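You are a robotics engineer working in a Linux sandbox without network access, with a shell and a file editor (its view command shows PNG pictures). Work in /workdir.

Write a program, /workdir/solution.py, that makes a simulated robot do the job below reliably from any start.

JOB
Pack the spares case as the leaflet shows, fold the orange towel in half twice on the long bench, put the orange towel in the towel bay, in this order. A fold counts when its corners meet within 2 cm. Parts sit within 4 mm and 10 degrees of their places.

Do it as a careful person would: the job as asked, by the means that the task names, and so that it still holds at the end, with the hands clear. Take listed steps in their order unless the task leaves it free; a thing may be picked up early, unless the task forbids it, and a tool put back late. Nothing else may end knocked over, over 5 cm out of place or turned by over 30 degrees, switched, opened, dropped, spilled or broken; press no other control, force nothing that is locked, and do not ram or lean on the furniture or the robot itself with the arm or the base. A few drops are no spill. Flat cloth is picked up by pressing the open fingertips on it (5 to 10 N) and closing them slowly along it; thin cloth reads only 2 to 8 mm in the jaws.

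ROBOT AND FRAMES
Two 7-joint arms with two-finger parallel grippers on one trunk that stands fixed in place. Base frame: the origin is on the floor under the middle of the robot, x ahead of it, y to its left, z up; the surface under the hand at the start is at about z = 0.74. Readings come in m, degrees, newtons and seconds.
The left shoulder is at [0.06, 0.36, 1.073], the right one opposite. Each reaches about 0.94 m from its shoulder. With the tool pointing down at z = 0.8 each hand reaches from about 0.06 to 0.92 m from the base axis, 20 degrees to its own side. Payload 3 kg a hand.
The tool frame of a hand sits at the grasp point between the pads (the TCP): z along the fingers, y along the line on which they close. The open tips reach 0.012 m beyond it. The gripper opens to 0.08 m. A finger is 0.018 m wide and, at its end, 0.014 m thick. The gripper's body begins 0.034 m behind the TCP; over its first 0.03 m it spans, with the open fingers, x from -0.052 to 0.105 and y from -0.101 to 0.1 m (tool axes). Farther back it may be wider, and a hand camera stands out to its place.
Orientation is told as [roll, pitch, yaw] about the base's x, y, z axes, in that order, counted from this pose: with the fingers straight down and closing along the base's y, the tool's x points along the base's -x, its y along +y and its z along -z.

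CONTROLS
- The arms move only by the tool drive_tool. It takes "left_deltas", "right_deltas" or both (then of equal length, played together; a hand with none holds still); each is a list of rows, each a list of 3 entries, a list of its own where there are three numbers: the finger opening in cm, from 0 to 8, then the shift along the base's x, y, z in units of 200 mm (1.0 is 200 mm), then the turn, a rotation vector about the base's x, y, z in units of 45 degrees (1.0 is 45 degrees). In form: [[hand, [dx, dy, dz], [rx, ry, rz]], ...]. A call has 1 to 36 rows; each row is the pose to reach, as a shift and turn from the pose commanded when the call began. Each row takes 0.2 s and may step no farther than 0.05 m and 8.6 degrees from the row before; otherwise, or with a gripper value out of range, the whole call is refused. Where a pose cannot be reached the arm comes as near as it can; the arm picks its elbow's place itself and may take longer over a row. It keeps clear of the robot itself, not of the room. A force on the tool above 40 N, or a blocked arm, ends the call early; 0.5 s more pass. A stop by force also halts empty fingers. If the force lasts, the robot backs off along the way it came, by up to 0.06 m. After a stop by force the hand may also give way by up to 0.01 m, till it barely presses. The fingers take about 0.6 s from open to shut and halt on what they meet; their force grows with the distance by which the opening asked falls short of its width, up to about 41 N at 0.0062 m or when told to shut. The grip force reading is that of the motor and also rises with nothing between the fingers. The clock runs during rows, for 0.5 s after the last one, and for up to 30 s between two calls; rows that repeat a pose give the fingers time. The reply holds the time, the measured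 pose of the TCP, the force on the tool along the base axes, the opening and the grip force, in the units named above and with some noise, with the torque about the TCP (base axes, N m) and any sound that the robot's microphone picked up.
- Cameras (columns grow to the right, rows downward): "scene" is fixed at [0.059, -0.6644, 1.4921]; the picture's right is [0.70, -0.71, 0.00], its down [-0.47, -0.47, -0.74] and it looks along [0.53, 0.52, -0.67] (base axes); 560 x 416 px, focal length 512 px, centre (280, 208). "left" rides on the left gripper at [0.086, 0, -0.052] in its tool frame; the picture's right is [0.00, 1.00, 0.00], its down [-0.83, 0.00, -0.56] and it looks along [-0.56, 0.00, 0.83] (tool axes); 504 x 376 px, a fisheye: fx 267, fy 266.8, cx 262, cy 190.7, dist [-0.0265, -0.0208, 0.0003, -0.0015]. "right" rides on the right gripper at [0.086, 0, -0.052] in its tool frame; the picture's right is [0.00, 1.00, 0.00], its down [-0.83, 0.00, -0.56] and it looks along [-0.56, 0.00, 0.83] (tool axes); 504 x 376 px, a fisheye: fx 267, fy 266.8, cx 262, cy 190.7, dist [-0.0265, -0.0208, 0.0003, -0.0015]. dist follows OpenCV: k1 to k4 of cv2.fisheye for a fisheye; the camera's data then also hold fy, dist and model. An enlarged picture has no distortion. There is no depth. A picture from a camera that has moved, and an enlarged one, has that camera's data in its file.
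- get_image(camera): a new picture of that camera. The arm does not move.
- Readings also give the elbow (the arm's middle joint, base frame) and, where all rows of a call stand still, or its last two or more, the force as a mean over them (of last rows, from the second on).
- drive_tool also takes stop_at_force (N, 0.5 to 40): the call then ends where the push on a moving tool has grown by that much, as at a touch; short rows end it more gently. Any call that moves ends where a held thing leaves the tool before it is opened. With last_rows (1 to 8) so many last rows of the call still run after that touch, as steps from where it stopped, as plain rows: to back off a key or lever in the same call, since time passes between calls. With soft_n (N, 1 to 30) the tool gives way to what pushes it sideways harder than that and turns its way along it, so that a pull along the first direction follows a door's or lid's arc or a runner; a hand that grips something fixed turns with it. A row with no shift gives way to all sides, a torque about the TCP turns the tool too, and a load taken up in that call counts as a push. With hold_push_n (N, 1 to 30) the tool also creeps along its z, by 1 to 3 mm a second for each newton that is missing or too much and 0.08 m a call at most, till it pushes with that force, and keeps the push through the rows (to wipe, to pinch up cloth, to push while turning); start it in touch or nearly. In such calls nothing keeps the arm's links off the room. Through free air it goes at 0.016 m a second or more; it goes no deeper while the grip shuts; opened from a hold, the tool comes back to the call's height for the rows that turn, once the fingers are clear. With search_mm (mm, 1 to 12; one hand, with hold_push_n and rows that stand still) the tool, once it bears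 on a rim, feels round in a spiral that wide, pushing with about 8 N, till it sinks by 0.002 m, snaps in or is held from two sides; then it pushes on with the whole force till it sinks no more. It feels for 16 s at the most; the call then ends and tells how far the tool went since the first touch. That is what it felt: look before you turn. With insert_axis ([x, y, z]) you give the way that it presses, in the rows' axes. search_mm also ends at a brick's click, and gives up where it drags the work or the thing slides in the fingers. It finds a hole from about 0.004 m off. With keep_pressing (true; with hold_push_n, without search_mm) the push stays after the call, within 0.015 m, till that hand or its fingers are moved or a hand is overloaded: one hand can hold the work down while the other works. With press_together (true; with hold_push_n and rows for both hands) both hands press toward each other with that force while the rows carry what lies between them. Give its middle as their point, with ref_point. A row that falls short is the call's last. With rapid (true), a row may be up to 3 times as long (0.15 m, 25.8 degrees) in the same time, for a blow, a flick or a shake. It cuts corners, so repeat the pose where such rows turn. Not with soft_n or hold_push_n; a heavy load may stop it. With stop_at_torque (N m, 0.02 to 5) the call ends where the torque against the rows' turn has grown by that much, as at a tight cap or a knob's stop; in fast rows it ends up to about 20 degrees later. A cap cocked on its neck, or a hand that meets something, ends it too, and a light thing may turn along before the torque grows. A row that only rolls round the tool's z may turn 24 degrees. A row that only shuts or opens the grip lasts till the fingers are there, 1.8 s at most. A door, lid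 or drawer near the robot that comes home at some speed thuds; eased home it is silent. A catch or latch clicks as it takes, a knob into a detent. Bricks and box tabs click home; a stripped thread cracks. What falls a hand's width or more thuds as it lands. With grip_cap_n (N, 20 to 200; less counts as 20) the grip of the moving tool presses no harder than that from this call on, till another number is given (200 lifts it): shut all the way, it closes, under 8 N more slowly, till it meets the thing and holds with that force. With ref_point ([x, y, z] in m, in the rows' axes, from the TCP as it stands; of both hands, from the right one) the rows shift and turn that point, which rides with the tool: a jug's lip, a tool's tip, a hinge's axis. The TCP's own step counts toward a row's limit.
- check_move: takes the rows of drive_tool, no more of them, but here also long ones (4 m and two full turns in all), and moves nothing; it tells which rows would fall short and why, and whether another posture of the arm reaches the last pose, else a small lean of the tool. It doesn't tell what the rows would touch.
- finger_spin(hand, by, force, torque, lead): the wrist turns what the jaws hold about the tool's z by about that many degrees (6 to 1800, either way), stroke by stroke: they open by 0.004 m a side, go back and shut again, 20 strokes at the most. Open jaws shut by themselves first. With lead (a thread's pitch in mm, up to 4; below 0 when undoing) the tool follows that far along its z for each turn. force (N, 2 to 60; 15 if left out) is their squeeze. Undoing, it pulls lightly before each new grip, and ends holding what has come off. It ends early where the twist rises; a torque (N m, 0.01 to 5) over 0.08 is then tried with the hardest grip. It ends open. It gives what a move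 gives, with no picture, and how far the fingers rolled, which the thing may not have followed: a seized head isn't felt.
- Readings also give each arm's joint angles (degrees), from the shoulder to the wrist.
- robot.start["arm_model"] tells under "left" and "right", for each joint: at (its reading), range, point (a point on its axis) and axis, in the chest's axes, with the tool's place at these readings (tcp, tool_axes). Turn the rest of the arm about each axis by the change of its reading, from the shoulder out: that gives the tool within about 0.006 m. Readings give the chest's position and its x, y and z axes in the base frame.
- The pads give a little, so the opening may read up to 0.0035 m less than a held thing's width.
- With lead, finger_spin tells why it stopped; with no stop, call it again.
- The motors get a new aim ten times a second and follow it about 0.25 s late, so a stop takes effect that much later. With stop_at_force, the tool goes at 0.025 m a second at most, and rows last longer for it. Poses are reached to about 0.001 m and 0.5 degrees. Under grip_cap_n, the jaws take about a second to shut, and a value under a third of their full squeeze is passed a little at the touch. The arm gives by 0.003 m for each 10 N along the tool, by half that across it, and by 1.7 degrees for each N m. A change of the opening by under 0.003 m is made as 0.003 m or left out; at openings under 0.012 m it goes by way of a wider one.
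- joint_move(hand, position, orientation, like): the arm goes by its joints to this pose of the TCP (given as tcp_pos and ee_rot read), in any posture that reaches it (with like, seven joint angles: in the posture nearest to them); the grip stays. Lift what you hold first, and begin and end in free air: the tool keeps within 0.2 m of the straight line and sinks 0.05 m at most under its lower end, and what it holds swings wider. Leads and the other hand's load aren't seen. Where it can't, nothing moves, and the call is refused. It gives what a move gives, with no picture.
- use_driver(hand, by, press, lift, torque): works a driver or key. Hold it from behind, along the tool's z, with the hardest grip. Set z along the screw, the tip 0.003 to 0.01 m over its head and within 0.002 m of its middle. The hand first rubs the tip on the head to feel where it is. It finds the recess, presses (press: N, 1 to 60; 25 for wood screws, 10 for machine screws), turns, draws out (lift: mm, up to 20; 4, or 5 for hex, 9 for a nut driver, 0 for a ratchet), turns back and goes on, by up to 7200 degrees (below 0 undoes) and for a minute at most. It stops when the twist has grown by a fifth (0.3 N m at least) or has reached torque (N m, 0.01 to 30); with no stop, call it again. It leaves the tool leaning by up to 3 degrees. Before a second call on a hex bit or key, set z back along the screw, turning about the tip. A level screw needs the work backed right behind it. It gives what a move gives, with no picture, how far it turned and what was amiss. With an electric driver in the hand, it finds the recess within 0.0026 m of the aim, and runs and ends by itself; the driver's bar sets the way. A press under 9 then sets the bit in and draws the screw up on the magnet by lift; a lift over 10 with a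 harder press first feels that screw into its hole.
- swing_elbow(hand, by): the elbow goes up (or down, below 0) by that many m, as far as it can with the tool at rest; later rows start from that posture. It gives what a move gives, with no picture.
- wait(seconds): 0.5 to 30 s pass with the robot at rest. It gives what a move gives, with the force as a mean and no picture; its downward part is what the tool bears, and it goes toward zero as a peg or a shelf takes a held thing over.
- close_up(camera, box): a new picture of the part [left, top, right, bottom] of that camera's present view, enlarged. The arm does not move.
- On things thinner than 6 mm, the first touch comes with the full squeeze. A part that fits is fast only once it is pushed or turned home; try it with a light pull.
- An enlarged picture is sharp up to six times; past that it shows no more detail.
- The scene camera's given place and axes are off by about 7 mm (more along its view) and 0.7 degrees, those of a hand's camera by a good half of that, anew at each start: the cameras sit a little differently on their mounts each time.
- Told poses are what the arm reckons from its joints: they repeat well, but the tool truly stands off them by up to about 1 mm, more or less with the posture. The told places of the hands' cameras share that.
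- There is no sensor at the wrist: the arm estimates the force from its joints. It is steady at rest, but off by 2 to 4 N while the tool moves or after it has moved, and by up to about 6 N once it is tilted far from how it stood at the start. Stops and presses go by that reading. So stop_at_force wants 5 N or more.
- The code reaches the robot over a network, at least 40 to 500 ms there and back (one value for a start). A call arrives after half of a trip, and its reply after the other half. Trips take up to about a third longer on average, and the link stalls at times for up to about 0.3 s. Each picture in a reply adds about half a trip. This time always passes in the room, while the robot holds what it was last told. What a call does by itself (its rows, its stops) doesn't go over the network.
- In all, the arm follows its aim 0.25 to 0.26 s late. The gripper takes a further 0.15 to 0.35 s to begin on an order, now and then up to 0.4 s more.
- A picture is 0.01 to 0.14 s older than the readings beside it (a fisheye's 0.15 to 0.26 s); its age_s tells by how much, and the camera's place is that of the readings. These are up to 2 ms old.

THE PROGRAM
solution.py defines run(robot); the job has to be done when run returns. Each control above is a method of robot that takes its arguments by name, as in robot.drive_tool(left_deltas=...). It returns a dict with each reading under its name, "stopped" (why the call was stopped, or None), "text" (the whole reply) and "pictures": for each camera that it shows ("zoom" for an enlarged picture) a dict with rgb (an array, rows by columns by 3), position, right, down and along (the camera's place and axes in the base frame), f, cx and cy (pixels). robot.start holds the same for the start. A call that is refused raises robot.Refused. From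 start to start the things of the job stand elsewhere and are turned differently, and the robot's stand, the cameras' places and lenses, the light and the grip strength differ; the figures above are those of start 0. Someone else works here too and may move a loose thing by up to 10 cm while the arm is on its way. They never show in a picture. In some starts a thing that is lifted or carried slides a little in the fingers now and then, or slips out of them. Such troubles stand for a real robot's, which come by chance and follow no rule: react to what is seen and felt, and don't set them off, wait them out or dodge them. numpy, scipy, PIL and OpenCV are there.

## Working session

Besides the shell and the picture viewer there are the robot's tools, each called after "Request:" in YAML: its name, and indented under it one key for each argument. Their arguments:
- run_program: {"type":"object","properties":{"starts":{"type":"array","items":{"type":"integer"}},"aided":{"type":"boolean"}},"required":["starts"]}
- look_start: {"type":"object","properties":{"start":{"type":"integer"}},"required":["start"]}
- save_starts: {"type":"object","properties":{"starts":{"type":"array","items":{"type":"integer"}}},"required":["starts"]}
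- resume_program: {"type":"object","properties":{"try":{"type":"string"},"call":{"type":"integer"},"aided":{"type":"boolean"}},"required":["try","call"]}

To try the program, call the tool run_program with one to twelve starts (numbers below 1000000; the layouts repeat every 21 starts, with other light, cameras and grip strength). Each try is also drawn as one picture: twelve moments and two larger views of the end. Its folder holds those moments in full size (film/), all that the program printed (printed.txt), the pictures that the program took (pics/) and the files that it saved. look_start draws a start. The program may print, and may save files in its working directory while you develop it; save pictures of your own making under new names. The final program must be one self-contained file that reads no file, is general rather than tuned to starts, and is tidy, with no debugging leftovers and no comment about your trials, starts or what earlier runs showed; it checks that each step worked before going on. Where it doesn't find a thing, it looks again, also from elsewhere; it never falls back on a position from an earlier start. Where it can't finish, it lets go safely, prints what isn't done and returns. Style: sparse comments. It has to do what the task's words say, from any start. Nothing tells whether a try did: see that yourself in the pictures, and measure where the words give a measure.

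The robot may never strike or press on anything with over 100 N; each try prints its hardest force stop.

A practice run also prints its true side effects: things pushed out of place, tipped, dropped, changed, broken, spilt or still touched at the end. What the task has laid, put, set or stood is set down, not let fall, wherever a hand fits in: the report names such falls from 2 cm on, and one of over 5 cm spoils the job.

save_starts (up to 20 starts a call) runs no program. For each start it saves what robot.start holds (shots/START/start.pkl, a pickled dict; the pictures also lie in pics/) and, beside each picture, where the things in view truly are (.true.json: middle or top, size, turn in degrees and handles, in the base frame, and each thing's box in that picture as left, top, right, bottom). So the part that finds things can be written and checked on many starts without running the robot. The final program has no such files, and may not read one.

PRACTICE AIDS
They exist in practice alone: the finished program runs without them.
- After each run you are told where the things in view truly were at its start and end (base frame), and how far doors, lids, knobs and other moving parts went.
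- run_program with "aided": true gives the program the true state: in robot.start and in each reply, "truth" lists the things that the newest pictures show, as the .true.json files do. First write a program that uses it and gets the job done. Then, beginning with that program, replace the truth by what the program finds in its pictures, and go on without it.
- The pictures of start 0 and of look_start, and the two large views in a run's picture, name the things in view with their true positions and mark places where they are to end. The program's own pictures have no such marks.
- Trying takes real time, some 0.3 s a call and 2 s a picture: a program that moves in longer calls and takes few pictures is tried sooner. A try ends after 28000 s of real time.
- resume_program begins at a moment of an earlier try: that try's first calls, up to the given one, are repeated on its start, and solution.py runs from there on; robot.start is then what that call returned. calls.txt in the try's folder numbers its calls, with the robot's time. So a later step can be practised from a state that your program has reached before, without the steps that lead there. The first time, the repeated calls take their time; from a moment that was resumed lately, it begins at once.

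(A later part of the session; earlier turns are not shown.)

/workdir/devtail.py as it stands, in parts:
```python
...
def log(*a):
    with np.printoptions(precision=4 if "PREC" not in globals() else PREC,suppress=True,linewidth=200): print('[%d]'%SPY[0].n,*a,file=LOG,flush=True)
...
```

Request:
run_program:
  starts: [2,5,6,7,11,16,17,18]
  aided: true

```text
start 2: the program crashed; ended at 1101 s after 450 calls; force stops 2, the hardest at 40 N; side effects: none; picture: runs/103_start2/film.png
truly, at the start (base frame, m): yellow spares case middle [0.625, -0.552, 0.755], turned -77.0 degrees; green grease pot middle [0.637, -0.003, 0.761], turned -96.0 degrees; orange seal pot middle [0.484, 0.12, 0.768], turned -47.0 degrees; blue line spool middle [0.442, 0.053, 0.761], turned -91.0 degrees; teal defog bottle middle [0.745, 0.115, 0.754], turned 89.0 degrees; marker beacon middle [0.36, 0.027, 0.751], turned -87.0 degrees; black valve stopper middle [0.604, 0.164, 0.763], turned 3.0 degrees; brass valve insert middle [0.411, 0.196, 0.751], turned -4.0 degrees; pink mouthpiece middle [0.645, 0.091, 0.767], turned -4.0 degrees; purple torch battery middle [0.484, 0.011, 0.78], turned -95.0 degrees; inflator nipple middle [0.596, 0.074, 0.769], turned 119.0 degrees; orange towel middle [0.619, -0.187, 0.765], its own corners [[0.605, -0.237, 0.743], [0.533, -0.166, 0.751], [0.573, -0.106, 0.775], [0.661, -0.272, 0.749]], 26% lying open; long bench top [0.749, -0.74, 0.74], turned -90.0 degrees; towel bay top [0.705, -0.533, 0.745], turned -77.0 degrees; spares board middle [0.552, 0.09, 0.748], turned -91.0 degrees
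truly, at the end (base frame, m): yellow spares case middle [0.625, -0.552, 0.755], turned -77.0 degrees; green grease pot middle [0.569, -0.501, 0.761], turned -95.0 degrees; orange seal pot middle [0.584, -0.563, 0.765], turned -49.0 degrees; blue line spool middle [0.598, -0.62, 0.758], turned -92.0 degrees; teal defog bottle middle [0.531, -0.581, 0.779], turned -165.0 degrees; marker beacon middle [0.544, -0.636, 0.776], turned 165.0 degrees; black valve stopper middle [0.478, -0.561, 0.76], turned 1.0 degrees; brass valve insert middle [0.489, -0.611, 0.757], turned -41.0 degrees; pink mouthpiece middle [0.516, -0.519, 0.764], turned -76.0 degrees; purple torch battery middle [0.468, -0.52, 0.777], turned -97.0 degrees; inflator nipple middle [0.498, -0.653, 0.766], turned 117.0 degrees; orange towel middle [0.596, -0.18, 0.747], its own corners [[0.721, -0.331, 0.744], [0.671, -0.071, 0.743], [0.411, -0.098, 0.754], [0.668, -0.11, 0.743]], 57% lying open; long bench top [0.749, -0.74, 0.74], turned -90.0 degrees; towel bay top [0.705, -0.533, 0.745], turned -77.0 degrees
dev limit

start 5: the program crashed; ended at 1102 s after 473 calls; force stops 1, the hardest at 40 N; side effects: none; picture: runs/103_start5/film.png
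truly, at the start (base frame, m): yellow spares case middle [0.538, -0.491, 0.755], turned 94.0 degrees; green grease pot middle [0.638, 0.134, 0.764], turned -97.0 degrees; orange seal pot middle [0.397, 0.22, 0.768], turned 116.0 degrees; blue line spool middle [0.419, 0.106, 0.761], turned -166.0 degrees; teal defog bottle middle [0.624, 0.221, 0.782], turned 33.0 degrees; marker beacon middle [0.694, 0.121, 0.779], turned 153.0 degrees; black valve stopper middle [0.535, 0.13, 0.763], turned 162.0 degrees; brass valve insert middle [0.468, 0.036, 0.751], turned -171.0 degrees; pink mouthpiece middle [0.543, 0.188, 0.767], turned -87.0 degrees; purple torch battery middle [0.531, 0.033, 0.749], turned 3.0 degrees; inflator nipple middle [0.415, 0.167, 0.769], turned -98.0 degrees; orange towel middle [0.655, -0.105, 0.763], its own corners [[0.638, -0.152, 0.743], [0.573, -0.075, 0.759], [0.598, -0.017, 0.774], [0.697, -0.192, 0.748]], 27% lying open; long bench top [0.749, -0.69, 0.74], turned -90.0 degrees; towel bay top [0.456, -0.497, 0.745], turned 94.0 degrees; spares board middle [0.539, 0.15, 0.748], turned -87.0 degrees; spares leaflet middle [0.927, -0.224, 0.873], turned -91.0 degrees
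truly, at the end (base frame, m): yellow spares case middle [0.536, -0.491, 0.755], turned 95.0 degrees; green grease pot middle [0.583, -0.55, 0.761], turned -4.0 degrees; orange seal pot middle [0.578, -0.488, 0.765], turned 121.0 degrees; blue line spool middle [0.574, -0.428, 0.758], turned -161.0 degrees; teal defog bottle middle [0.634, -0.477, 0.779], turned 37.0 degrees; marker beacon middle [0.63, -0.422, 0.776], turned 157.0 degrees; black valve stopper middle [0.684, -0.505, 0.76], turned 167.0 degrees; brass valve insert middle [0.68, -0.455, 0.757], turned -174.0 degrees; pink mouthpiece middle [0.638, -0.541, 0.764], turned -85.0 degrees; purple torch battery middle [0.688, -0.548, 0.777], turned 34.0 degrees; inflator nipple middle [0.676, -0.412, 0.766], turned -90.0 degrees; orange towel middle [0.528, -0.094, 0.752], its own corners [[0.596, -0.002, 0.746], [0.356, -0.069, 0.743], [0.61, -0.095, 0.755], [0.676, -0.117, 0.749]], 44% lying open; long bench top [0.749, -0.69, 0.74], turned -90.0 degrees; towel bay top [0.454, -0.498, 0.745], turned 95.0 degrees; spares board middle [0.539, 0.15, 0.748], turned -87.0 degrees; spares leaflet middle [0.927, -0.224, 0.873], turned -91.0 degrees
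dev limit

start 6: the program crashed; ended at 1102 s after 465 calls; force stops 1, the hardest at 40 N; side effects: spares towel is still touched; picture: runs/103_start6/film.png
truly, at the start (base frame, m): yellow spares case middle [0.71, -0.457, 0.755], turned -94.0 degrees; green grease pot middle [0.576, 0.112, 0.764], turned -168.0 degrees; orange seal pot middle [0.464, 0.127, 0.768], turned 103.0 degrees; blue line spool middle [0.614, 0.249, 0.761], turned 80.0 degrees; teal defog bottle middle [0.656, 0.195, 0.782], turned -162.0 degrees; marker beacon middle [0.701, 0.124, 0.779], turned -175.0 degrees; black valve stopper middle [0.393, 0.23, 0.763], turned -3.0 degrees; brass valve insert middle [0.849, 0.189, 0.752], turned 119.0 degrees; pink mouthpiece middle [0.503, 0.284, 0.751], turned -157.0 degrees; purple torch battery middle [0.523, 0.117, 0.78], turned 29.0 degrees; inflator nipple middle [0.392, 0.176, 0.769], turned -3.0 degrees; orange towel middle [0.656, -0.105, 0.758], its own corners [[0.629, -0.163, 0.743], [0.559, -0.087, 0.751], [0.614, -0.01, 0.764], [0.683, -0.156, 0.763]], 37% lying open; long bench top [0.749, -0.64, 0.74], turned -90.0 degrees; towel bay top [0.792, -0.462, 0.745], turned -94.0 degrees; spares board middle [0.546, 0.17, 0.748], turned -88.0 degrees
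truly, at the end (base frame, m): yellow spares case middle [0.71, -0.458, 0.755], turned -94.0 degrees; green grease pot middle [0.671, -0.393, 0.761], turned -172.0 degrees; orange seal pot middle [0.667, -0.456, 0.765], turned 99.0 degrees; blue line spool middle [0.664, -0.515, 0.758], turned 16.0 degrees; teal defog bottle middle [0.612, -0.458, 0.779], turned -165.0 degrees; marker beacon middle [0.608, -0.514, 0.776], turned -179.0 degrees; black valve stopper middle [0.565, -0.423, 0.76], turned 8.0 degrees; brass valve insert middle [0.562, -0.474, 0.757], turned 44.0 degrees; pink mouthpiece middle [0.615, -0.393, 0.764], turned 86.0 degrees; purple torch battery middle [0.569, -0.38, 0.777], turned 25.0 degrees; inflator nipple middle [0.56, -0.517, 0.766], turned -7.0 degrees; orange towel middle [0.796, -0.456, 0.756], its own corners [[0.742, -0.379, 0.759], [0.738, -0.394, 0.763], [0.737, -0.384, 0.748], [0.744, -0.384, 0.753]], 27% lying open; long bench top [0.749, -0.64, 0.74], turned -90.0 degrees; towel bay top [0.792, -0.463, 0.745], turned -94.0 degrees; spares leaflet middle [0.947, -0.065, 0.873], turned -100.0 degrees
dev limit

start 7: the program crashed; ended at 1101 s after 481 calls; force stops 0; side effects: spares towel is still touched; picture: runs/103_start7/film.png
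truly, at the start (base frame, m): yellow spares case middle [0.571, -0.421, 0.755], turned -117.0 degrees; green grease pot middle [0.684, 0.308, 0.761], turned -99.0 degrees; orange seal pot middle [0.506, 0.265, 0.768], turned -94.0 degrees; blue line spool middle [0.422, 0.157, 0.761], turned 94.0 degrees; teal defog bottle middle [0.619, 0.189, 0.782], turned -141.0 degrees; marker beacon middle [0.703, 0.179, 0.779], turned -102.0 degrees; black valve stopper middle [0.46, 0.306, 0.763], turned -53.0 degrees; brass valve insert middle [0.567, 0.159, 0.76], turned -150.0 degrees; pink mouthpiece middle [0.479, 0.177, 0.767], turned -74.0 degrees; purple torch battery middle [0.644, 0.259, 0.78], turned 147.0 degrees; inflator nipple middle [0.528, 0.328, 0.761], turned -59.0 degrees; orange towel middle [0.635, -0.009, 0.758], its own corners [[0.614, -0.065, 0.743], [0.534, -0.005, 0.755], [0.586, 0.084, 0.752], [0.774, -0.081, 0.743]], 41% lying open; long bench top [0.749, -0.59, 0.74], turned -90.0 degrees; towel bay top [0.645, -0.457, 0.745], turned -117.0 degrees; spares board middle [0.556, 0.223, 0.748], turned -94.0 degrees
truly, at the end (base frame, m): yellow spares case middle [0.572, -0.422, 0.755], turned -117.0 degrees; green grease pot middle [0.564, -0.348, 0.761], turned -155.0 degrees; orange seal pot middle [0.536, -0.403, 0.765], turned -77.0 degrees; blue line spool middle [0.508, -0.455, 0.758], turned 97.0 degrees; teal defog bottle middle [0.481, -0.383, 0.779], turned -139.0 degrees; marker beacon middle [0.457, -0.433, 0.776], turned -19.0 degrees; black valve stopper middle [0.453, -0.334, 0.76], turned -19.0 degrees; brass valve insert middle [0.43, -0.378, 0.757], turned -147.0 degrees; pink mouthpiece middle [0.511, -0.324, 0.764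], turned -117.0 degrees; purple torch battery middle [0.473, -0.294, 0.777], turned -113.0 degrees; inflator nipple middle [0.412, -0.416, 0.766], turned 51.0 degrees; orange towel middle [0.562, -0.039, 0.745], its own corners [[0.404, -0.156, 0.745], [0.682, -0.175, 0.742], [0.676, 0.09, 0.741], [0.487, 0.105, 0.743]], 85% lying open; long bench top [0.749, -0.59, 0.74], turned -90.0 degrees; towel bay top [0.645, -0.459, 0.745], turned -117.0 degrees; spares board middle [0.556, 0.223, 0.748], turned -94.0 degrees; spares leaflet middle [0.961, -0.053, 0.873], turned -78.0 degrees
truly, parts that move: door lever turns from 0 (shut) to 40 (open) degrees: -0 at the start, -0 to -0 on the way, -0 at the end
dev limit

start 11: the program crashed; ended at 1103 s after 480 calls; force stops 0; side effects: none; picture: runs/103_start11/film.png
truly, at the start (base frame, m): yellow spares case middle [0.587, -0.467, 0.755], turned -176.0 degrees; green grease pot middle [0.623, 0.189, 0.764], turned -27.0 degrees; orange seal pot middle [0.566, 0.205, 0.768], turned -79.0 degrees; blue line spool middle [0.472, 0.142, 0.761], turned 86.0 degrees; teal defog bottle middle [0.495, 0.22, 0.782], turned -3.0 degrees; marker beacon middle [0.428, 0.079, 0.751], turned -180.0 degrees; black valve stopper middle [0.421, 0.161, 0.763], turned -85.0 degrees; brass valve insert middle [0.739, 0.137, 0.751], turned 1.0 degrees; pink mouthpiece middle [0.562, 0.127, 0.767], turned 102.0 degrees; purple torch battery middle [0.576, 0.282, 0.772], turned -2.0 degrees; inflator nipple middle [0.409, 0.242, 0.769], turned 176.0 degrees; orange towel middle [0.652, -0.111, 0.76], its own corners [[0.624, -0.147, 0.743], [0.573, -0.058, 0.744], [0.597, -0.137, 0.803], [0.729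, -0.217, 0.743]], 29% lying open; long bench top [0.749, -0.64, 0.74], turned -90.0 degrees; towel bay top [0.592, -0.549, 0.745], turned -176.0 degrees; spares board middle [0.555, 0.19, 0.748], turned -90.0 degrees
truly, at the end (base frame, m): yellow spares case middle [0.587, -0.465, 0.755], turned -176.0 degrees; green grease pot middle [0.645, -0.42, 0.761], turned -98.0 degrees; orange seal pot middle [0.584, -0.423, 0.765], turned -75.0 degrees; blue line spool middle [0.525, -0.428, 0.758], turned 90.0 degrees; teal defog bottle middle [0.575, -0.367, 0.779], turned 0.0 degrees; marker beacon middle [0.518, -0.37, 0.776], turned -148.0 degrees; black valve stopper middle [0.602, -0.318, 0.76], turned -80.0 degrees; brass valve insert middle [0.554, -0.32, 0.757], turned -36.0 degrees; pink mouthpiece middle [0.638, -0.364, 0.764], turned 3.0 degrees; purple torch battery middle [0.646, -0.314, 0.777], turned 2.0 degrees; inflator nipple middle [0.509, -0.323, 0.766], turned 179.0 degrees; orange towel middle [0.536, -0.081, 0.751], its own corners [[0.71, -0.055, 0.746], [0.504, -0.114, 0.743], [0.396, -0.043, 0.768], [0.613, -0.142, 0.779]], 47% lying open; long bench top [0.749, -0.64, 0.74], turned -90.0 degrees; towel bay top [0.592, -0.547, 0.745], turned -176.0 degrees; spares board middle [0.555, 0.19, 0.748], turned -90.0 degrees; spares leaflet middle [0.961, -0.091, 0.873], turned -89.0 degrees
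dev limit

start 16: the program crashed; ended at 1101 s after 440 calls; force stops 0; side effects: none; picture: runs/103_start16/film.png
truly, at the start (base frame, m): yellow spares case middle [0.51, -0.507, 0.755], turned 90.0 degrees; green grease pot middle [0.536, 0.052, 0.761], turned -146.0 degrees; orange seal pot middle [0.414, 0.132, 0.768], turned 7.0 degrees; blue line spool middle [0.453, 0.214, 0.761], turned 170.0 degrees; teal defog bottle middle [0.306, 0.207, 0.782], turned 87.0 degrees; marker beacon middle [0.637, 0.22, 0.751], turned -88.0 degrees; black valve stopper middle [0.267, 0.029, 0.755], turned -143.0 degrees; brass valve insert middle [0.272, 0.123, 0.751], turned 96.0 degrees; pink mouthpiece middle [0.468, 0.127, 0.767], turned -103.0 degrees; purple torch battery middle [0.589, 0.146, 0.78], turned -104.0 degrees; inflator nipple middle [0.551, 0.197, 0.769], turned 147.0 degrees; orange towel middle [0.524, -0.127, 0.763], its own corners [[0.509, -0.172, 0.743], [0.442, -0.101, 0.754], [0.468, -0.04, 0.777], [0.569, -0.219, 0.747]], 27% lying open; long bench top [0.649, -0.69, 0.74], turned -90.0 degrees; towel bay top [0.428, -0.507, 0.745], turned 90.0 degrees; spares board middle [0.453, 0.143, 0.748], turned -88.0 degrees; spares leaflet middle [0.878, -0.266, 0.873], turned -100.0 degrees
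truly, at the end (base frame, m): yellow spares case middle [0.509, -0.506, 0.755], turned 90.0 degrees; green grease pot middle [0.551, -0.568, 0.761], turned -145.0 degrees; orange seal pot middle [0.551, -0.507, 0.765], turned 9.0 degrees; blue line spool middle [0.552, -0.446, 0.758], turned 169.0 degrees; teal defog bottle middle [0.608, -0.502, 0.779], turned 50.0 degrees; marker beacon middle [0.607, -0.444, 0.776], turned -118.0 degrees; black valve stopper middle [0.76, -0.271, 0.754], turned 49.0 degrees; brass valve insert middle [0.656, -0.482, 0.757], turned -19.0 degrees; pink mouthpiece middle [0.608, -0.564, 0.764], turned -90.0 degrees; purple torch battery middle [0.656, -0.575, 0.777], turned -105.0 degrees; inflator nipple middle [0.656, -0.439, 0.766], turned 154.0 degrees; orange towel middle [0.515, -0.129, 0.752], its own corners [[0.579, -0.038, 0.754], [0.674, -0.16, 0.746], [0.599, -0.126, 0.755], [0.37, -0.084, 0.743]], 42% lying open; long bench top [0.649, -0.69, 0.74], turned -90.0 degrees; towel bay top [0.427, -0.506, 0.745], turned 90.0 degrees; spares leaflet middle [0.878, -0.266, 0.873], turned -100.0 degrees; spares board middle [0.452, 0.143, 0.748], turned -88.0 degrees
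Passing over a part for now: there is no room to take the valve stopper.
Passing over a part for now: there is no room to take the valve stopper.
dev limit

start 17: the program crashed; ended at 1101 s after 480 calls; force stops 0; side effects: none; picture: runs/103_start17/film.png
truly, at the start (base frame, m): yellow spares case middle [0.527, -0.479, 0.755], turned -100.0 degrees; green grease pot middle [0.402, 0.141, 0.764], turned 11.0 degrees; orange seal pot middle [0.453, 0.178, 0.768], turned -90.0 degrees; blue line spool middle [0.378, 0.067, 0.761], turned 156.0 degrees; teal defog bottle middle [0.608, 0.199, 0.782], turned -67.0 degrees; marker beacon middle [0.52, 0.145, 0.779], turned -59.0 degrees; black valve stopper middle [0.399, 0.202, 0.763], turned -18.0 degrees; brass valve insert middle [0.688, 0.082, 0.751], turned 85.0 degrees; pink mouthpiece middle [0.509, 0.203, 0.767], turned 99.0 degrees; purple torch battery middle [0.701, 0.132, 0.749], turned -92.0 degrees; inflator nipple middle [0.493, 0.053, 0.761], turned 147.0 degrees; orange towel middle [0.62, -0.138, 0.761], its own corners [[0.596, -0.175, 0.743], [0.539, -0.09, 0.744], [0.56, -0.16, 0.799], [0.679, -0.238, 0.743]], 28% lying open; long bench top [0.699, -0.69, 0.74], turned -90.0 degrees; towel bay top [0.607, -0.494, 0.745], turned -100.0 degrees; spares board middle [0.505, 0.14, 0.748], turned -90.0 degrees
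truly, at the end (base frame, m): yellow spares case middle [0.527, -0.479, 0.755], turned -100.0 degrees; green grease pot middle [0.497, -0.41, 0.761], turned 16.0 degrees; orange seal pot middle [0.485, -0.472, 0.765], turned -93.0 degrees; blue line spool middle [0.475, -0.531, 0.758], turned 160.0 degrees; teal defog bottle middle [0.429, -0.468, 0.779], turned -47.0 degrees; marker beacon middle [0.418, -0.523, 0.776], turned -53.0 degrees; black valve stopper middle [0.386, -0.428, 0.76], turned -11.0 degrees; brass valve insert middle [0.379, -0.479, 0.757], turned -164.0 degrees; pink mouthpiece middle [0.44, -0.404, 0.764], turned 80.0 degrees; purple torch battery middle [0.396, -0.386, 0.777], turned 173.0 degrees; inflator nipple middle [0.371, -0.521, 0.766], turned 152.0 degrees; orange towel middle [0.503, -0.095, 0.746], its own corners [[0.439, -0.226, 0.759], [0.444, 0.048, 0.754], [0.438, 0.04, 0.743], [0.44, -0.237, 0.744]], 53% lying open; long bench top [0.699, -0.69, 0.74], turned -90.0 degrees; towel bay top [0.607, -0.494, 0.745], turned -100.0 degrees; spares board middle [0.505, 0.14, 0.748], turned -90.0 degrees
dev limit

start 18: the program crashed; ended at 1107 s after 463 calls; force stops 1, the hardest at 40 N; side effects: spares towel is still touched; picture: runs/103_start18/film.png
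truly, at the start (base frame, m): yellow spares case middle [0.438, -0.456, 0.755], turned -173.0 degrees; green grease pot middle [0.417, 0.1, 0.761], turned 159.0 degrees; orange seal pot middle [0.375, 0.25, 0.768], turned 12.0 degrees; blue line spool middle [0.372, 0.175, 0.761], turned -115.0 degrees; teal defog bottle middle [0.578, 0.268, 0.782], turned 72.0 degrees; marker beacon middle [0.579, 0.123, 0.779], turned -105.0 degrees; black valve stopper middle [0.311, 0.201, 0.763], turned -133.0 degrees; brass valve insert middle [0.316, 0.089, 0.751], turned -178.0 degrees; pink mouthpiece middle [0.518, 0.263, 0.767], turned 177.0 degrees; purple torch battery middle [0.509, 0.128, 0.78], turned -175.0 degrees; inflator nipple middle [0.524, 0.174, 0.769], turned -54.0 degrees; orange towel middle [0.598, -0.09, 0.759], its own corners [[0.568, -0.138, 0.743], [0.512, -0.054, 0.743], [0.547, -0.041, 0.78], [0.721, -0.174, 0.743]], 36% lying open; long bench top [0.649, -0.64, 0.74], turned -90.0 degrees; towel bay top [0.449, -0.538, 0.745], turned -173.0 degrees; spares board middle [0.459, 0.193, 0.748], turned -90.0 degrees; spares leaflet middle [0.892, -0.103, 0.873], turned -98.0 degrees
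truly, at the end (base frame, m): yellow spares case middle [0.438, -0.457, 0.755], turned -173.0 degrees; green grease pot middle [0.494, -0.408, 0.761], turned 152.0 degrees; orange seal pot middle [0.433, -0.416, 0.765], turned 5.0 degrees; blue line spool middle [0.374, -0.422, 0.758], turned -123.0 degrees; teal defog bottle middle [0.419, -0.36, 0.779], turned 139.0 degrees; marker beacon middle [0.365, -0.368, 0.776], turned -97.0 degrees; black valve stopper middle [0.444, -0.308, 0.76], turned -124.0 degrees; brass valve insert middle [0.393, -0.315, 0.757], turned 101.0 degrees; pink mouthpiece middle [0.483, -0.352, 0.764], turned 8.0 degrees; purple torch battery middle [0.487, -0.302, 0.777], turned -167.0 degrees; inflator nipple middle [0.352, -0.321, 0.766], turned -32.0 degrees; orange towel middle [0.493, -0.088, 0.751], its own corners [[0.435, -0.043, 0.743], [0.361, -0.082, 0.743], [0.58, 0.006, 0.742], [0.516, -0.036, 0.749]], 45% lying open; long bench top [0.649, -0.64, 0.74], turned -90.0 degrees; towel bay top [0.449, -0.538, 0.745], turned -173.0 degrees; spares board middle [0.459, 0.193, 0.748], turned -90.0 degrees; spares leaflet middle [0.892, -0.103, 0.873], turned -98.0 degrees
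dev limit
```

```bash
cd /workdir; for d in runs/103_*; do echo $d; grep 'END\|TROUBLE\|EXCEPTION\|FAILED\|SEARCH\|FEEL' $d/log.txt | cut -c1-200; done
```

```text
runs/103_start11
[75] SEARCH mouthpiece
[95]   FEEL left -1.0 [ 1.3 -1.1 -1. ] [-0.5, 2.6, -0.3] stopped in row 3 (right hand): it sank and bears again, or is held from two sides; the commanded pose is now the measured one ['the right tool 
[194]   FEEL left 1.6 [-0.4 -0.1  1.6] [2.0, 0.4, 5.9] None ['the right tool went since the first touch: [-0.0007, -0.0002, -0.0001]']
[229] END linesp 0.8/0 sealpo 1.1/0 greapo 1.0/0 moutmo 0.5/0 markbe 2.6/0 defobo 1.9/0 valvin 2.9/0 valvst 0.6/0 inflni 2.2/0 torcba 2.1/0
[480] END linesp 0.8/0 sealpo 1.1/0 greapo 1.0/0 moutmo 0.5/0 markbe 2.6/0 defobo 1.9/0 valvin 2.9/0 valvst 0.6/0 inflni 2.2/0 torcba 2.1/0
[480] END towel TRUE d [113 129 130 214 239 314] z [ 6  3 28 39] t 1103.1 real 1372.5396575927734 rss 320512 started 03:43
runs/103_start16
[50] TROUBLE in pick : the part is not gripped
[52] SEARCH seal pot
[134] TROUBLE in place : a move was cut short (stopped in row 8 (right hand): the held thing left the tool; the commanded pose is now the measured one)
[136] SEARCH defog bottle
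[179] TROUBLE in place : a move was cut short (out of reach)
[184] SEARCH valve insert
[222]   FEEL left -5.3 [-0.4 -0.2 -5.3] [-1.0, -0.3, 5.7] None ['the right tool went since the first touch: [-0.0004, 0.0002, 0.0]']
[227] TROUBLE in pick : a move was cut short (out of reach)
[228] SEARCH valve stopper
[253] TROUBLE in place : a move was cut short (stopped in row 10 (right hand): the held thing left the tool; the commanded pose is now the measured one)
[255] SEARCH valve stopper
[261] SEARCH valve stopper
[267] TROUBLE in pack : there is no room to take the valve stopper
[300] END linesp 2.0/0 sealpo 1.4/0 greapo 1.0/0 moutmo 2.1/0 markbe 1.0/0 defobo 2.9/0 valvin 2.2/0 valvst 280.8/76 inflni 2.3/0 torcba 2.2/0
[300] TROUBLE in pack : there is no room to take the valve stopper
[307] END linesp 2.0/0 sealpo 1.4/0 greapo 1.0/0 moutmo 2.1/0 markbe 1.0/0 defobo 2.9/0 valvin 2.2/0 valvst 280.8/76 inflni 2.3/0 torcba 2.2/0
[440] END linesp 2.0/0 sealpo 1.4/0 greapo 1.0/0 moutmo 2.1/0 markbe 1.0/0 defobo 2.9/0 valvin 2.2/0 valvst 280.8/76 inflni 2.3/0 torcba 2.2/0
[440] END towel TRUE d [ 82  90 155 214 233 313] z [14  6 15  3] t 1101.1 real 1270.0433382987976 rss 320716 started 03:43
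runs/103_start17
[52] TROUBLE in place : a move was cut short (stopped in row 8 (right hand): the held thing left the tool; the commanded pose is now the measured one)
[54] SEARCH seal pot
[92] TROUBLE in place : a move was cut short (stopped in row 10 (right hand): the held thing left the tool; the commanded pose is now the measured one)
[94] SEARCH mouthpiece
[102] SEARCH mouthpiece
[261] TROUBLE in place : the part has slipped out
[263] SEARCH torch battery
[319] END linesp 1.2/0 sealpo 1.6/0 greapo 0.9/0 moutmo 1.9/0 markbe 2.7/0 defobo 1.5/0 valvin 1.0/0 valvst 2.8/0 inflni 1.5/0 torcba 0.9/0
[480] END linesp 1.2/0 sealpo 1.6/0 greapo 0.9/0 moutmo 1.9/0 markbe 2.7/0 defobo 1.5/0 valvin 1.0/0 valvst 2.8/0 inflni 1.5/0 torcba 0.9/0
[480] END towel TRUE d [ 10  11 266 274 277 285] z [19 14  3  4] t 1101.0 real 1250.0244569778442 rss 310028 started 03:44
runs/103_start18
[195] END linesp 1.7/0 sealpo 0.3/0 greapo 0.9/0 moutmo 1.9/0 markbe 0.5/0 defobo 2.8/0 valvin 2.8/0 valvst 2.3/0 inflni 1.0/0 torcba 2.9/0
[463] END linesp 1.7/0 sealpo 0.3/0 greapo 0.9/0 moutmo 1.9/0 markbe 0.5/0 defobo 2.0/0 valvin 2.8/0 valvst 2.3/0 inflni 1.0/0 torcba 2.9/0
[463] END towel TRUE d [ 77  81  84 153 162 236] z [3 3 2 9] t 1106.7 real 1363.1314222812653 rss 319712 started 03:43
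runs/103_start2
[185] TROUBLE in pick : the part is not gripped
[187] SEARCH valve insert
[254] END linesp 0.6/0 sealpo 2.1/0 greapo 2.1/0 moutmo 2.3/0 markbe 1.8/0 defobo 1.7/0 valvin 2.1/0 valvst 0.7/0 inflni 2.4/0 torcba 1.7/0
[450] END linesp 0.6/0 sealpo 2.1/0 greapo 2.1/0 moutmo 2.3/0 markbe 1.8/0 defobo 1.7/0 valvin 2.1/0 valvst 0.7/0 inflni 2.4/0 torcba 1.7/0
[450] END towel TRUE d [ 39 227 257 261 265 388] z [ 4  3 14  3] t 1100.3 real 1284.632886171341 rss 320852 started 03:44
runs/103_start5
[98]   FEEL left -0.4 [ 0.2  0.5 -0.4] [-2.2, 0.2, 4.6] None ['the right tool went since the first touch: [0.0006, 0.0007, -0.0001]']
[204] END linesp 2.4/0 sealpo 1.3/0 greapo 1.1/0 moutmo 0.9/0 markbe 3.0/0 defobo 2.0/0 valvin 2.3/0 valvst 2.2/0 inflni 2.1/0 torcba 2.5/0
[473] END linesp 2.4/0 sealpo 1.3/0 greapo 1.1/0 moutmo 0.9/0 markbe 3.0/0 defobo 2.0/0 valvin 2.3/0 valvst 2.2/0 inflni 2.1/0 torcba 2.5/0
[473] END towel TRUE d [ 70  94 140 249 255 324] z [ 6  3 15  9] t 1102.3 real 1434.3424756526947 rss 320844 started 03:43
runs/103_start6
[202] END linesp 0.9/0 sealpo 2.3/0 greapo 2.4/0 moutmo 2.4/0 markbe 1.3/0 defobo 1.2/0 valvin 2.0/0 valvst 2.1/0 inflni 1.5/0 torcba 1.1/0
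[363] FOLD FAILED t=855
[465] END linesp 0.9/0 sealpo 2.3/0 greapo 2.4/0 moutmo 2.4/0 markbe 1.3/0 defobo 1.2/0 valvin 2.0/0 valvst 2.1/0 inflni 1.5/0 torcba 1.1/0
[465] END towel TRUE d [ 5  7  7 10 12 16] z [18 23  8 13] t 1102.2 real 1340.8585753440857 rss 320936 started 03:43
runs/103_start7
[58]   FEEL left 0.6 [ 0.4 -0.6  0.6] [-4.0, 3.5, 3.9] None ['the right tool went since the first touch: [0.0004, 0.0002, -0.0002]']
[64] SEARCH grease pot
[89] TROUBLE in place : the part has slipped out
[91] SEARCH grease pot
[160] TROUBLE in place : a move was cut short (stopped in row 27 (right hand): the held thing left the tool; the commanded pose is now the measured one)
[162] SEARCH marker beacon
[257] TROUBLE in place : a move was cut short (stopped in row 7 (right hand): the held thing left the tool; the commanded pose is now the measured one)
[259] SEARCH torch battery
[302] END linesp 1.9/0 sealpo 0.7/0 greapo 0.4/0 moutmo 2.5/0 markbe 0.5/0 defobo 1.9/0 valvin 1.5/0 valvst 1.2/0 inflni 0.9/0 torcba 1.7/0
[481] END linesp 1.9/0 sealpo 0.7/0 greapo 0.4/0 moutmo 2.5/0 markbe 0.5/0 defobo 1.9/0 valvin 1.5/0 valvst 1.2/0 inflni 0.9/0 torcba 1.7/0
[481] END towel TRUE d [190 265 274 279 341 367] z [5 2 1 3] t 1101.4 real 1289.7229397296906 rss 321880 started 03:43
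```

```bash
cd /workdir && free -m; cat /sys/fs/cgroup/memory.max /sys/fs/cgroup/memory.peak 2>/dev/null; cat > tl.sh <<'E'
#!/bin/bash
for d in runs/$1*; do echo "== $d"; sed -n '/HOME/,$p' $d/log.txt | grep -v ' confirm \| find \| held \| case sup\|unwind\|picked\|placed\|PLAN t\|PACKED\|lower left\|FEEL\|END line'"${2:+\\|$2}" | cut -c1-${3:-175}; done
E
chmod +x tl.sh; ./tl.sh 103_start1 'lay to\|FLAT sil\|spread_by_edge True'
```

```text
               total        used        free      shared  buff/cache   available
Mem:            3984         410        3352          13         466        3574
Swap:              0           0           0
== runs/103_start11
[229] HOME (array([ 0.528, -0.064,  0.74 ]), np.float64(90.07203587442166))
[235] LOOK 1 t=484 [ 0.653 -0.109] sides [122 135 154 259] stray 30 TRUE d [ 29  83 103 126 154 223] z [ 3  4 63  3]
[235]   spread_by_edge False
[239]   lift True [('r', [0.704, -0.186], 0.0077)]
[242]   spread_by_tip None
[248] LOOK 1 t=514 [ 0.508 -0.045] sides [171 228 180 213] stray 50 TRUE d [ 59 134 155 173 195 251] z [5 3 3 5]
[256]   lift True [('l', [0.605, -0.005], 0.0046), ('r', [0.543, -0.126], 0.0046)]
[268] LOOK 1 t=570 [ 0.555 -0.068] sides [274 280 278 278] stray 4 TRUE d [275 276 277 279 391 392] z [4 3 3 3]
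[268]   plan cost 0.92 way 179 end 89
[268]   ARC ['l', 'r'] camera v 0 pitch 0 roll 33
[272]   lift True [('l', [0.674, 0.037], 0.0062), ('r', [0.673, -0.177], 0.0048)]
[282] LOOK 2 t=600 [ 0.487 -0.061] sides [129 290 141 281] stray 7 TRUE d [  6  21 261 267 279 285] z [12  8  3  3]
[286]   STRIP est [[5, 1], [18, 10]] gap 11.2 TRUE [[6, -2], [18, 10]] A moved [[-1, 4], [-1, -11]] err [[2, -3], [1, -1], [2, 1], [2, 1]]
[286]   ARC ['l'] camera v -1 pitch 0 roll 38
[288]     ph approach A [0, 0] B [0, 0] | tcp->B' [-13, 69] A' [-31, 59] z [3, 8, 12, 3] g 60.2 tcp z 30 
[289]     ph turn_over A [-3, 0] B [-3, -1] | tcp->B' [-31, 59] A' [-38, 38] z [3, 7, 23, 4] g 10.8 tcp z 18 
[290]     ph lift A [5, -1] B [6, -2] | tcp->B' [-29, 61] A' [-41, 35] z [3, 7, 46, 31] g 10.1 tcp z 38 
[290]   lift True [('l', [0.488, -0.178], 0.0101)]
[291]     ph turn_over A [5, 0] B [6, -2] | tcp->B' [13, 65] A' [-40, 42] z [3, 7, 49, 49] g 9.6 tcp z 45 
[292]     ph _to2 A [5, 0] B [7, -2] | tcp->B' [15, 66] A' [12, 60] z [3, 8, 16, 28] g 50.2 tcp z 53 
[293]     ph turn_over A [5, 0] B [7, -1] | tcp->B' [13, 67] A' [11, 61] z [3, 8, 14, 25] g 50.2 tcp z 125 
[300] LOOK 4 t=643 [0.486 0.014] sides [132 140 135 136] stray 5 TRUE d [ 2  6  7  9 10 12] z [14  8  3 25]
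[302]   STACK est [[12, 1], [5, 2], [1, -3]] gap 11.6 11.6 TRUE [[8, -3], [-2, 0], [-4, -6]] gap 12.4 A'-aim [-2, 3] A moved [3, 3]
[302] FOLDED t=646
[312]   lift True [('r', [0.466, 0.002], 0.0192)]
[322] LOOK 4 t=690 [ 0.592 -0.55 ] sides [140 147 143 128] stray 10 TRUE d [ 2  7  9 16 17 19] z [20 16  8 28]
[322]   in_bay True
[324]   STACK est [[15, -3], [1, 6], [-3, -1]] gap 18.6 18.6 TRUE [[14, -8], [-2, -1], [-5, -7]] gap 19.0
[324]   spread_by_edge False
[329]   lift True [('r', [0.57, -0.528], 0.005)]
[333]   spread_by_tip None
[333]   put_away False
[339] LOOK 1 t=729 [ 0.532 -0.073] sides [214 238 263 177] stray 39 TRUE d [ 29 150 157 206 234 274] z [ 3  6  9 10]
[345]   lift True [('l', [0.651, 0.005], 0.0046), ('r', [0.544, -0.162], 0.0036)]
[357] LOOK 1 t=782 [ 0.552 -0.068] sides [269 278 280 277] stray 5 TRUE d [271 272 277 278 385 392] z [3 4 3 3]
[357]   plan cost 0.93 way 180 end 90
[357]   ARC ['l', 'r'] camera v -0 pitch 0 roll 33
[362]   lift True [('l', [0.665, 0.037], 0.005), ('r', [0.674, -0.175], 0.0048)]
[373] LOOK 2 t=822 [ 0.485 -0.062] sides [291 142 285 130] stray 13 TRUE d [ 14  18 263 276 277 290] z [ 9 13  3  3]
[377]   STRIP est [[13, -5], [14, 13]] gap 16.2 TRUE [[13, -4], [14, 12]] A moved [[-3, 2], [-2, -11]] err [[1, 2], [1, 0], [1, 1], [1, 0]]
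[377]   ARC ['l'] camera v -1 pitch 0 roll 38
[379]     ph approach A [0, 0] B [0, 0] | tcp->B' [-15, 72] A' [-29, 60] z [3, 13, 9, 3] g 59.8 tcp z 30 
[380]     ph turn_over A [0, 1] B [0, 0] | tcp->B' [-30, 67] A' [-35, 37] z [3, 13, 22, 11] g 9.1 tcp z 18 
[381]     ph lift A [7, 0] B [7, -1] | tcp->B' [-30, 68] A' [-37, 38] z [3, 13, 45, 37] g 8.4 tcp z 39 
[381]   lift True [('l', [0.49, -0.179], 0.0084)]
[382]     ph turn_over A [7, 0] B [7, -1] | tcp->B' [2, 75] A' [-28, 53] z [3, 11, 51, 48] g 7.7 tcp z 44 
[383]     ph _to2 A [8, 0] B [8, -1] | tcp->B' [18, 74] A' [11, 59] z [3, 8, 20, 30] g 50.2 tcp z 54 
[384]     ph turn_over A [7, 0] B [8, -1] | tcp->B' [18, 74] A' [12, 59] z [3, 8, 14, 25] g 50.2 tcp z 124 
[392] LOOK 4 t=868 [0.481 0.015] sides [141 147 133 134] stray 12 TRUE d [ 8  9 15 16 18 19] z [14  8  3 25]
[394]   STACK est [[20, -6], [8, 7], [4, -8]] gap 21.0 21.0 TRUE [[14, -5], [1, 8], [-5, -7]] gap 19.1 A'-aim [-2, 1] A moved [6, -2]
[394] FOLDED t=870
[404]   lift True [('r', [0.464, 0.002], 0.0139)]
[414] LOOK 4 t=915 [ 0.593 -0.543] sides [141 128 138 134] stray 9 TRUE d [ 9 15 17 21 28 28] z [19 14  8 27]
[414]   in_bay True
[416]   STACK est [[27, 1], [10, 6], [0, -6]] gap 27.4 27.4 TRUE [[1, -9], [-15, 4], [-27, -8]] gap 28.0
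[416]   spread_by_edge False
[420]   lift True [('r', [0.571, -0.538], 0.0048)]
[424]   spread_by_tip None
[424]   put_away False
[430] LOOK 1 t=954 [ 0.514 -0.067] sides [246 195 210 185] stray 41 TRUE d [ 97 105 151 171 184 216] z [ 3  3 23 11]
[430]   spread_by_edge False
[435]   lift True [('l', [0.45, -0.011], 0.0108)]
[438]   spread_by_tip None
[445] LOOK 1 t=996 [ 0.498 -0.105] sides [143 225 116 222] stray 59 TRUE d [ 47  54  61  86 104 147] z [ 3  3 40  3]
[445]   spread_by_edge False
[450]   lift True [('l', [0.576, -0.151], 0.0048)]
[453]   spread_by_tip None
[460] LOOK 1 t=1046 [ 0.519 -0.04 ] sides [203 234 246 227] stray 134 TRUE d [ 92 152 206 222 233 243] z [15 54  3  3]
[467]   lift True [('l', [0.556, 0.047], 0.0048), ('r', [0.589, -0.131], 0.0024)]
[479] LOOK 1 t=1096 [ 0.547 -0.08 ] sides [317  99 357 236] stray 153 TRUE d [113 129 130 214 239 314] z [ 6  3 28 39]
[480] END towel TRUE d [113 129 130 214 239 314] z [ 6  3 28 39] t 1103.1 real 1372.5396575927734 rss 320512 started 03:43
== runs/103_start16
[307] HOME (array([ 0.54 , -0.112,  0.74 ]), np.float64(90.0011196097737))
[313] LOOK 1 t=744 [ 0.528 -0.133] sides [166 190 154 145] stray 29 TRUE d [ 66  76  98 138 173 206] z [ 3 14 37  7]
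[313]   spread_by_edge False
[318]   lift True [('l', [0.598, -0.188], 0.0051)]
[321]   spread_by_tip None
[328] LOOK 1 t=794 [ 0.501 -0.095] sides [263 237 262 286] stray 104 TRUE d [104 148 204 234 275 276] z [ 3  6  3 13]
[334]   lift True [('l', [0.513, 0.03], 0.0048), ('r', [0.631, -0.175], 0.0042)]
[345] LOOK 1 t=840 [ 0.57 -0.1 ] sides [280 277 280 278] stray 3 TRUE d [275 276 278 279 392 392] z [3 8 3 3]
[345]   plan cost 0.87 way 180 end 90
[345]   ARC ['l', 'r'] camera v 0 pitch 0 roll 33
[349]   lift True [('l', [0.689, 0.008], 0.0042), ('r', [0.689, -0.208], 0.0037)]
[360] LOOK 2 t=882 [ 0.504 -0.095] sides [292 138 280 132] stray 7 TRUE d [ 12  14 264 274 278 288] z [14  9  3  3]
[364]   STRIP est [[9, -5], [16, 0]] gap 10.5 TRUE [[10, -6], [14, 0]] A moved [[2, -8], [3, -1]] err [[0, -1], [-1, 0], [2, -1], [0, -1]]
[364]   ARC ['l'] camera v -1 pitch 0 roll 38
[366]     ph approach A [0, 0] B [0, 0] | tcp->B' [-13, 60] A' [-27, 60] z [3, 14, 9, 3] g 60.2 tcp z 30 
[367]     ph turn_over A [-6, 1] B [-7, 2] | tcp->B' [-26, 46] A' [-37, 37] z [3, 14, 26, 7] g 11.5 tcp z 18 
[368]     ph lift A [4, -1] B [4, 0] | tcp->B' [-13, 49] A' [-38, 38] z [3, 14, 58, 26] g 10.9 tcp z 38 
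[368]   lift True [('l', [0.495, -0.211], 0.0109)]
[369]     ph turn_over A [5, -1] B [4, 0] | tcp->B' [25, 49] A' [-35, 49] z [3, 13, 52, 46] g 10.2 tcp z 44 
[370]     ph _to2 A [5, -1] B [4, 1] | tcp->B' [22, 55] A' [16, 56] z [3, 10, 25, 29] g 50.2 tcp z 55 
[371]     ph turn_over A [5, -1] B [4, 1] | tcp->B' [23, 55] A' [16, 57] z [3, 11, 19, 24] g 50.2 tcp z 124 
[379] LOOK 4 t=932 [ 0.506 -0.022] sides [142 143 132 135] stray 4 TRUE d [ 5  6  6  7 10 13] z [11 19 24  3]
[381]   STACK est [[13, -6], [9, 0], [2, 0]] gap 14.6 14.6 TRUE [[9, -4], [3, -5], [-4, -3]] gap 13.0 A'-aim [-1, 0] A moved [5, 0]
[381] FOLDED t=935
[393]   lift True [('r', [0.481, -0.033], 0.015)]
[404] LOOK 4 t=994 [ 0.429 -0.513] sides [148 141 129 158] stray 14 TRUE d [10 16 18 22 26 38] z [16 24 27  8]
[404]   in_bay True
[406]   STACK est [[35, -8], [16, 7], [-2, 2]] gap 37.8 37.8 TRUE [[-20, 16], [-21, 6], [-37, 10]] gap 38.3
[406]   spread_by_edge False
[410]   lift True [('r', [0.463, -0.509], 0.0088)]
[414]   spread_by_tip None
[414]   put_away False
[420] LOOK 1 t=1032 [ 0.464 -0.138] sides [147 164 103 211] stray 20 TRUE d [ 17  37  49 109 122 158] z [11 22 38  3]
[420]   spread_by_edge False
[425]   lift True [('l', [0.55, -0.13], 0.0042)]
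[428]   spread_by_tip None
[435] LOOK 1 t=1079 [ 0.52  -0.131] sides [ 63 298 211 298] stray 86 TRUE d [ 85  91 162 212 230 311] z [15  6 15  3]
[435]   spread_by_edge False
[440] END towel TRUE d [ 82  90 155 214 233 313] z [14  6 15  3] t 1101.1 real 1270.0433382987976 rss 320716 started 03:43
== runs/103_start17
[319] HOME (array([ 0.54 , -0.124,  0.74 ]), np.float64(90.10296529506121))
[325] LOOK 1 t=671 [ 0.622 -0.136] sides [120 140 146 245] stray 28 TRUE d [ 39  73 102 104 142 204] z [ 3  4 59  3]
[325]   spread_by_edge False
[333]   lift False [('r', [0.683, -0.197], 0.0418)]
[333]   spread_by_tip None
[339] LOOK 1 t=702 [ 0.628 -0.136] sides [120 140 161 256] stray 34 TRUE d [ 43  69 102 130 173 225] z [ 3  4 57  3]
[339]   spread_by_edge False
[344]   lift True [('l', [0.613, -0.062], 0.0042)]
[347]   spread_by_tip None
[354] LOOK 1 t=757 [ 0.477 -0.126] sides [161 304 131 218] stray 28 TRUE d [ 77  78 169 207 213 267] z [3 3 3 3]
[361]   lift True [('l', [0.422, -0.043], 0.004), ('r', [0.576, -0.192], 0.004)]
[373] LOOK 1 t=807 [ 0.62  -0.106] sides [205 169 300 138] stray 58 TRUE d [ 61 124 159 189 239 257] z [3 3 3 3]
[379]   lift True [('l', [0.669, 0.019], 0.0042), ('r', [0.668, -0.221], 0.0042)]
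[390] LOOK 1 t=851 [ 0.624 -0.107] sides [168 174 193 309] stray 46 TRUE d [ 44 148 187 207 228 283] z [3 3 4 3]
[390]   spread_by_edge False
[395]   lift True [('l', [0.677, 0.019], 0.0042)]
[398]   spread_by_tip None
[405] LOOK 1 t=897 [ 0.508 -0.122] sides [257 116 253 139] stray 33 TRUE d [ 38  90 110 186 229 265] z [23  4  3 11]
[405]   spread_by_edge False
[409]   lift True [('r', [0.618, -0.135], 0.007)]
[412]   spread_by_tip None
[418] LOOK 1 t=935 [ 0.492 -0.078] sides [262 115 319 191] stray 115 TRUE d [ 49 130 176 189 199 302] z [3 3 4 3]
[425]   lift True [('l', [0.597, -0.016], 0.0038), ('r', [0.485, -0.144], 0.005)]
[436] LOOK 1 t=986 [ 0.566 -0.122] sides [254 218 265 203] stray 21 TRUE d [154 191 226 266 267 318] z [6 3 3 5]
[442]   lift True [('l', [0.455, -0.093], 0.004), ('r', [0.499, -0.233], 0.0042)]
[453] LOOK 1 t=1029 [ 0.545 -0.099] sides [266 281 249 277] stray 59 TRUE d [220 221 241 276 298 372] z [6 3 3 4]
[459]   lift True [('l', [0.658, -0.0], 0.004), ('r', [0.647, -0.208], 0.004)]
[471] LOOK 1 t=1074 [ 0.57  -0.097] sides [279 277 279 273] stray 5 TRUE d [272 276 276 278 389 390] z [4 3 3 4]
[471]   plan cost 0.87 way 179 end 90
[471]   ARC ['l', 'r'] camera v -0 pitch 0 roll 33
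[475]   lift True [('l', [0.689, 0.007], 0.0044), ('r', [0.689, -0.208], 0.0044)]
[480] END towel TRUE d [ 10  11 266 274 277 285] z [19 14  3  4] t 1101.0 real 1250.0244569778442 rss 310028 started 03:44
== runs/103_start18
[195] HOME (array([ 0.54 , -0.064,  0.74 ]), np.float64(90.21147154933215))
[201] LOOK 1 t=394 [ 0.611 -0.098] sides [156 230 197 137] stray 37 TRUE d [ 37  99 101 157 219 241] z [ 3  3 40  3]
[201]   spread_by_edge False
[205]   lift True [('r', [0.686, -0.163], 0.0044)]
[208]   spread_by_tip None
[214] LOOK 1 t=431 [ 0.502 -0.068] sides [103 290 131 200] stray 23 TRUE d [ 57  86 100 188 221 240] z [33  7 60 17]
[214]   spread_by_edge False
[219]   lift True [('l', [0.389, -0.068], 0.0043)]
[222]   spread_by_tip None
[230] LOOK 1 t=483 [ 0.533 -0.072] sides [328 129 310  94] stray 40 TRUE d [100 103 107 248 258 333] z [6 3 3 3]
[230]   spread_by_edge False
[235]   lift True [('l', [0.394, -0.078], 0.0041)]
[239]   spread_by_tip None
[246] LOOK 1 t=526 [ 0.508 -0.08 ] sides [110 264 187 277] stray 79 TRUE d [ 51  90 118 137 188 243] z [3 3 5 3]
[246]   spread_by_edge False
[251]   lift True [('l', [0.609, -0.094], 0.0048)]
[254]   spread_by_tip None
[261] LOOK 1 t=569 [ 0.51 -0.09] sides [ 91 264 132 237] stray 30 TRUE d [ 28  30 162 173 176 191] z [3 6 3 3]
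[261]   spread_by_edge False
[266]   lift True [('l', [0.408, -0.079], 0.0088)]
[269]   spread_by_tip None
[277] LOOK 1 t=618 [ 0.485 -0.108] sides [148 225 137 247] stray 49 TRUE d [ 47  74 164 171 228 231] z [6 9 3 3]
[287]   lift False [('l', [0.416, -0.028], 0.0399), ('r', [0.575, -0.152], 0.0398)]
[294] LOOK 1 t=661 [ 0.489 -0.103] sides [149 256 136 242] stray 57 TRUE d [ 47  61 176 182 233 234] z [7 9 3 3]
[301]   lift True [('l', [0.421, -0.023], 0.0041), ('r', [0.583, -0.146], 0.0037)]
[313] LOOK 1 t=716 [ 0.546 -0.056] sides [147 332 203 218] stray 65 TRUE d [ 69 191 200 201 255 263] z [12  3  3  3]
[313]   spread_by_edge False
[318]   lift True [('l', [0.603, 0.016], 0.0046)]
[321]   spread_by_tip None
[328] LOOK 1 t=758 [ 0.54  -0.079] sides [214 344 151 257] stray 65 TRUE d [ 78 144 159 221 232 364] z [17  3  3  3]
[328]   spread_by_edge False
[333]   lift True [('l', [0.672, -0.099], 0.0046)]
[336]   spread_by_tip None
[343] LOOK 1 t=800 [ 0.532 -0.058] sides [305 239 253 120] stray 22 TRUE d [ 87 177 214 245 262 348] z [ 3 17  9 10]
[349]   lift True [('l', [0.662, -0.013], 0.0044), ('r', [0.524, -0.17], 0.0044)]
[361] LOOK 1 t=845 [ 0.556 -0.071] sides [280 277 278 278] stray 5 TRUE d [273 275 276 277 387 391] z [3 3 3 6]
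[361]   plan cost 0.83 way 1 end 90
[361]   ARC ['l', 'r'] camera v 0 pitch -22 roll 33
[365]   lift True [('l', [0.439, 0.036], 0.0046), ('r', [0.441, -0.181], 0.0065)]
[375] LOOK 2 t=878 [ 0.619 -0.066] sides [136 279 135 291] stray 9 TRUE d [ 13  15 263 273 278 288] z [ 3 19 10  8]
[379]   STRIP est [[11, -10], [14, -2]] gap 15.0 TRUE [[10, -9], [15, -1]] A moved [[2, -11], [0, -4]] err [[-2, 2], [0, 0], [1, 1], [2, 2]]
[379]   ARC ['r'] camera v -1 pitch 0 roll 38
[380]     ph approach A [0, 0] B [0, 0] | tcp->B' [-11, 57] A' [-26, 58] z [8, 10, 19, 3] g 59.8 tcp z 30 
[381]     ph turn_over A [-5, 1] B [-6, 1] | tcp->B' [-23, 49] A' [-31, 45] z [8, 10, 25, 6] g 16.2 tcp z 18 stopped in row 14 (right hand)
[382]     ph turn_over A [-3, 1] B [-4, 1] | tcp->B' [-22, 47] A' [-33, 38] z [8, 10, 30, 12] g 10.5 tcp z 18 
[383]     ph lift A [-3, 1] B [-4, 1] | tcp->B' [-6, 40] A' [-34, 36] z [8, 10, 68, 27] g 8.7 tcp z 41 
[383]   lift True [('r', [0.628, -0.183], 0.0087)]
[384]     ph turn_over A [-2, 1] B [-3, 1] | tcp->B' [29, 34] A' [-33, 49] z [8, 9, 50, 40] g 8.2 tcp z 44 
[385]     ph _to2 A [-2, 1] B [-3, 1] | tcp->B' [25, 48] A' [10, 57] z [8, 9, 24, 32] g 50.2 tcp z 55 
[386]     ph turn_over A [-2, 1] B [-3, 1] | tcp->B' [26, 49] A' [11, 56] z [6, 8, 13, 27] g 50.2 tcp z 125 
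[392] LOOK 4 t=910 [0.619 0.001] sides [142 133 141 151] stray 14 TRUE d [ 4  6 13 14 16 17] z [27 13  8  6]
[394]   STACK est [[9, -8], [6, -1], [-3, 1]] gap 14.7 14.7 TRUE [[9, -9], [11, -12], [-4, -5]] gap 16.6 A'-aim [-7, -1] A moved [0, -1]
[394] FOLDED t=914
[404]   lift True [('r', [0.644, -0.012], 0.0185)]
[414] LOOK 4 t=972 [ 0.451 -0.532] sides [135 146 131 145] stray 9 TRUE d [ 5  6 11 11 15 16] z [30 18 14 12]
[414]   in_bay True
[416]   STACK est [[3, -6], [2, 1], [-7, 3]] gap 13.0 13.0 TRUE [[7, -8], [10, -13], [-3, -5]] gap 16.1
[416]   spread_by_edge False
[420]   lift True [('r', [0.481, -0.551], 0.0049)]
[423]   spread_by_tip None
[423]   put_away False
[429] LOOK 1 t=1007 [ 0.504 -0.075] sides [256 112 228 163] stray 50 TRUE d [ 43  89 106 151 191 230] z [20  3  3 19]
[429]   spread_by_edge False
[437]   lift False [('l', [0.552, -0.022], 0.0418)]
[437]   spread_by_tip None
[444] LOOK 1 t=1043 [ 0.504 -0.071] sides [263 117 229 166] stray 48 TRUE d [ 40  89 106 161 198 236] z [20  3  3 19]
[444]   spread_by_edge False
[449]   lift True [('l', [0.553, -0.016], 0.0039)]
[452]   spread_by_tip None
[459] LOOK 1 t=1085 [ 0.5   -0.078] sides [275 208 156 158] stray 28 TRUE d [ 81  84  90 157 161 240] z [3 3 5 9]
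[459]   spread_by_edge False
[463] END towel TRUE d [ 77  81  84 153 162 236] z [3 3 2 9] t 1106.7 real 1363.1314222812653 rss 319712 started 03:43
```

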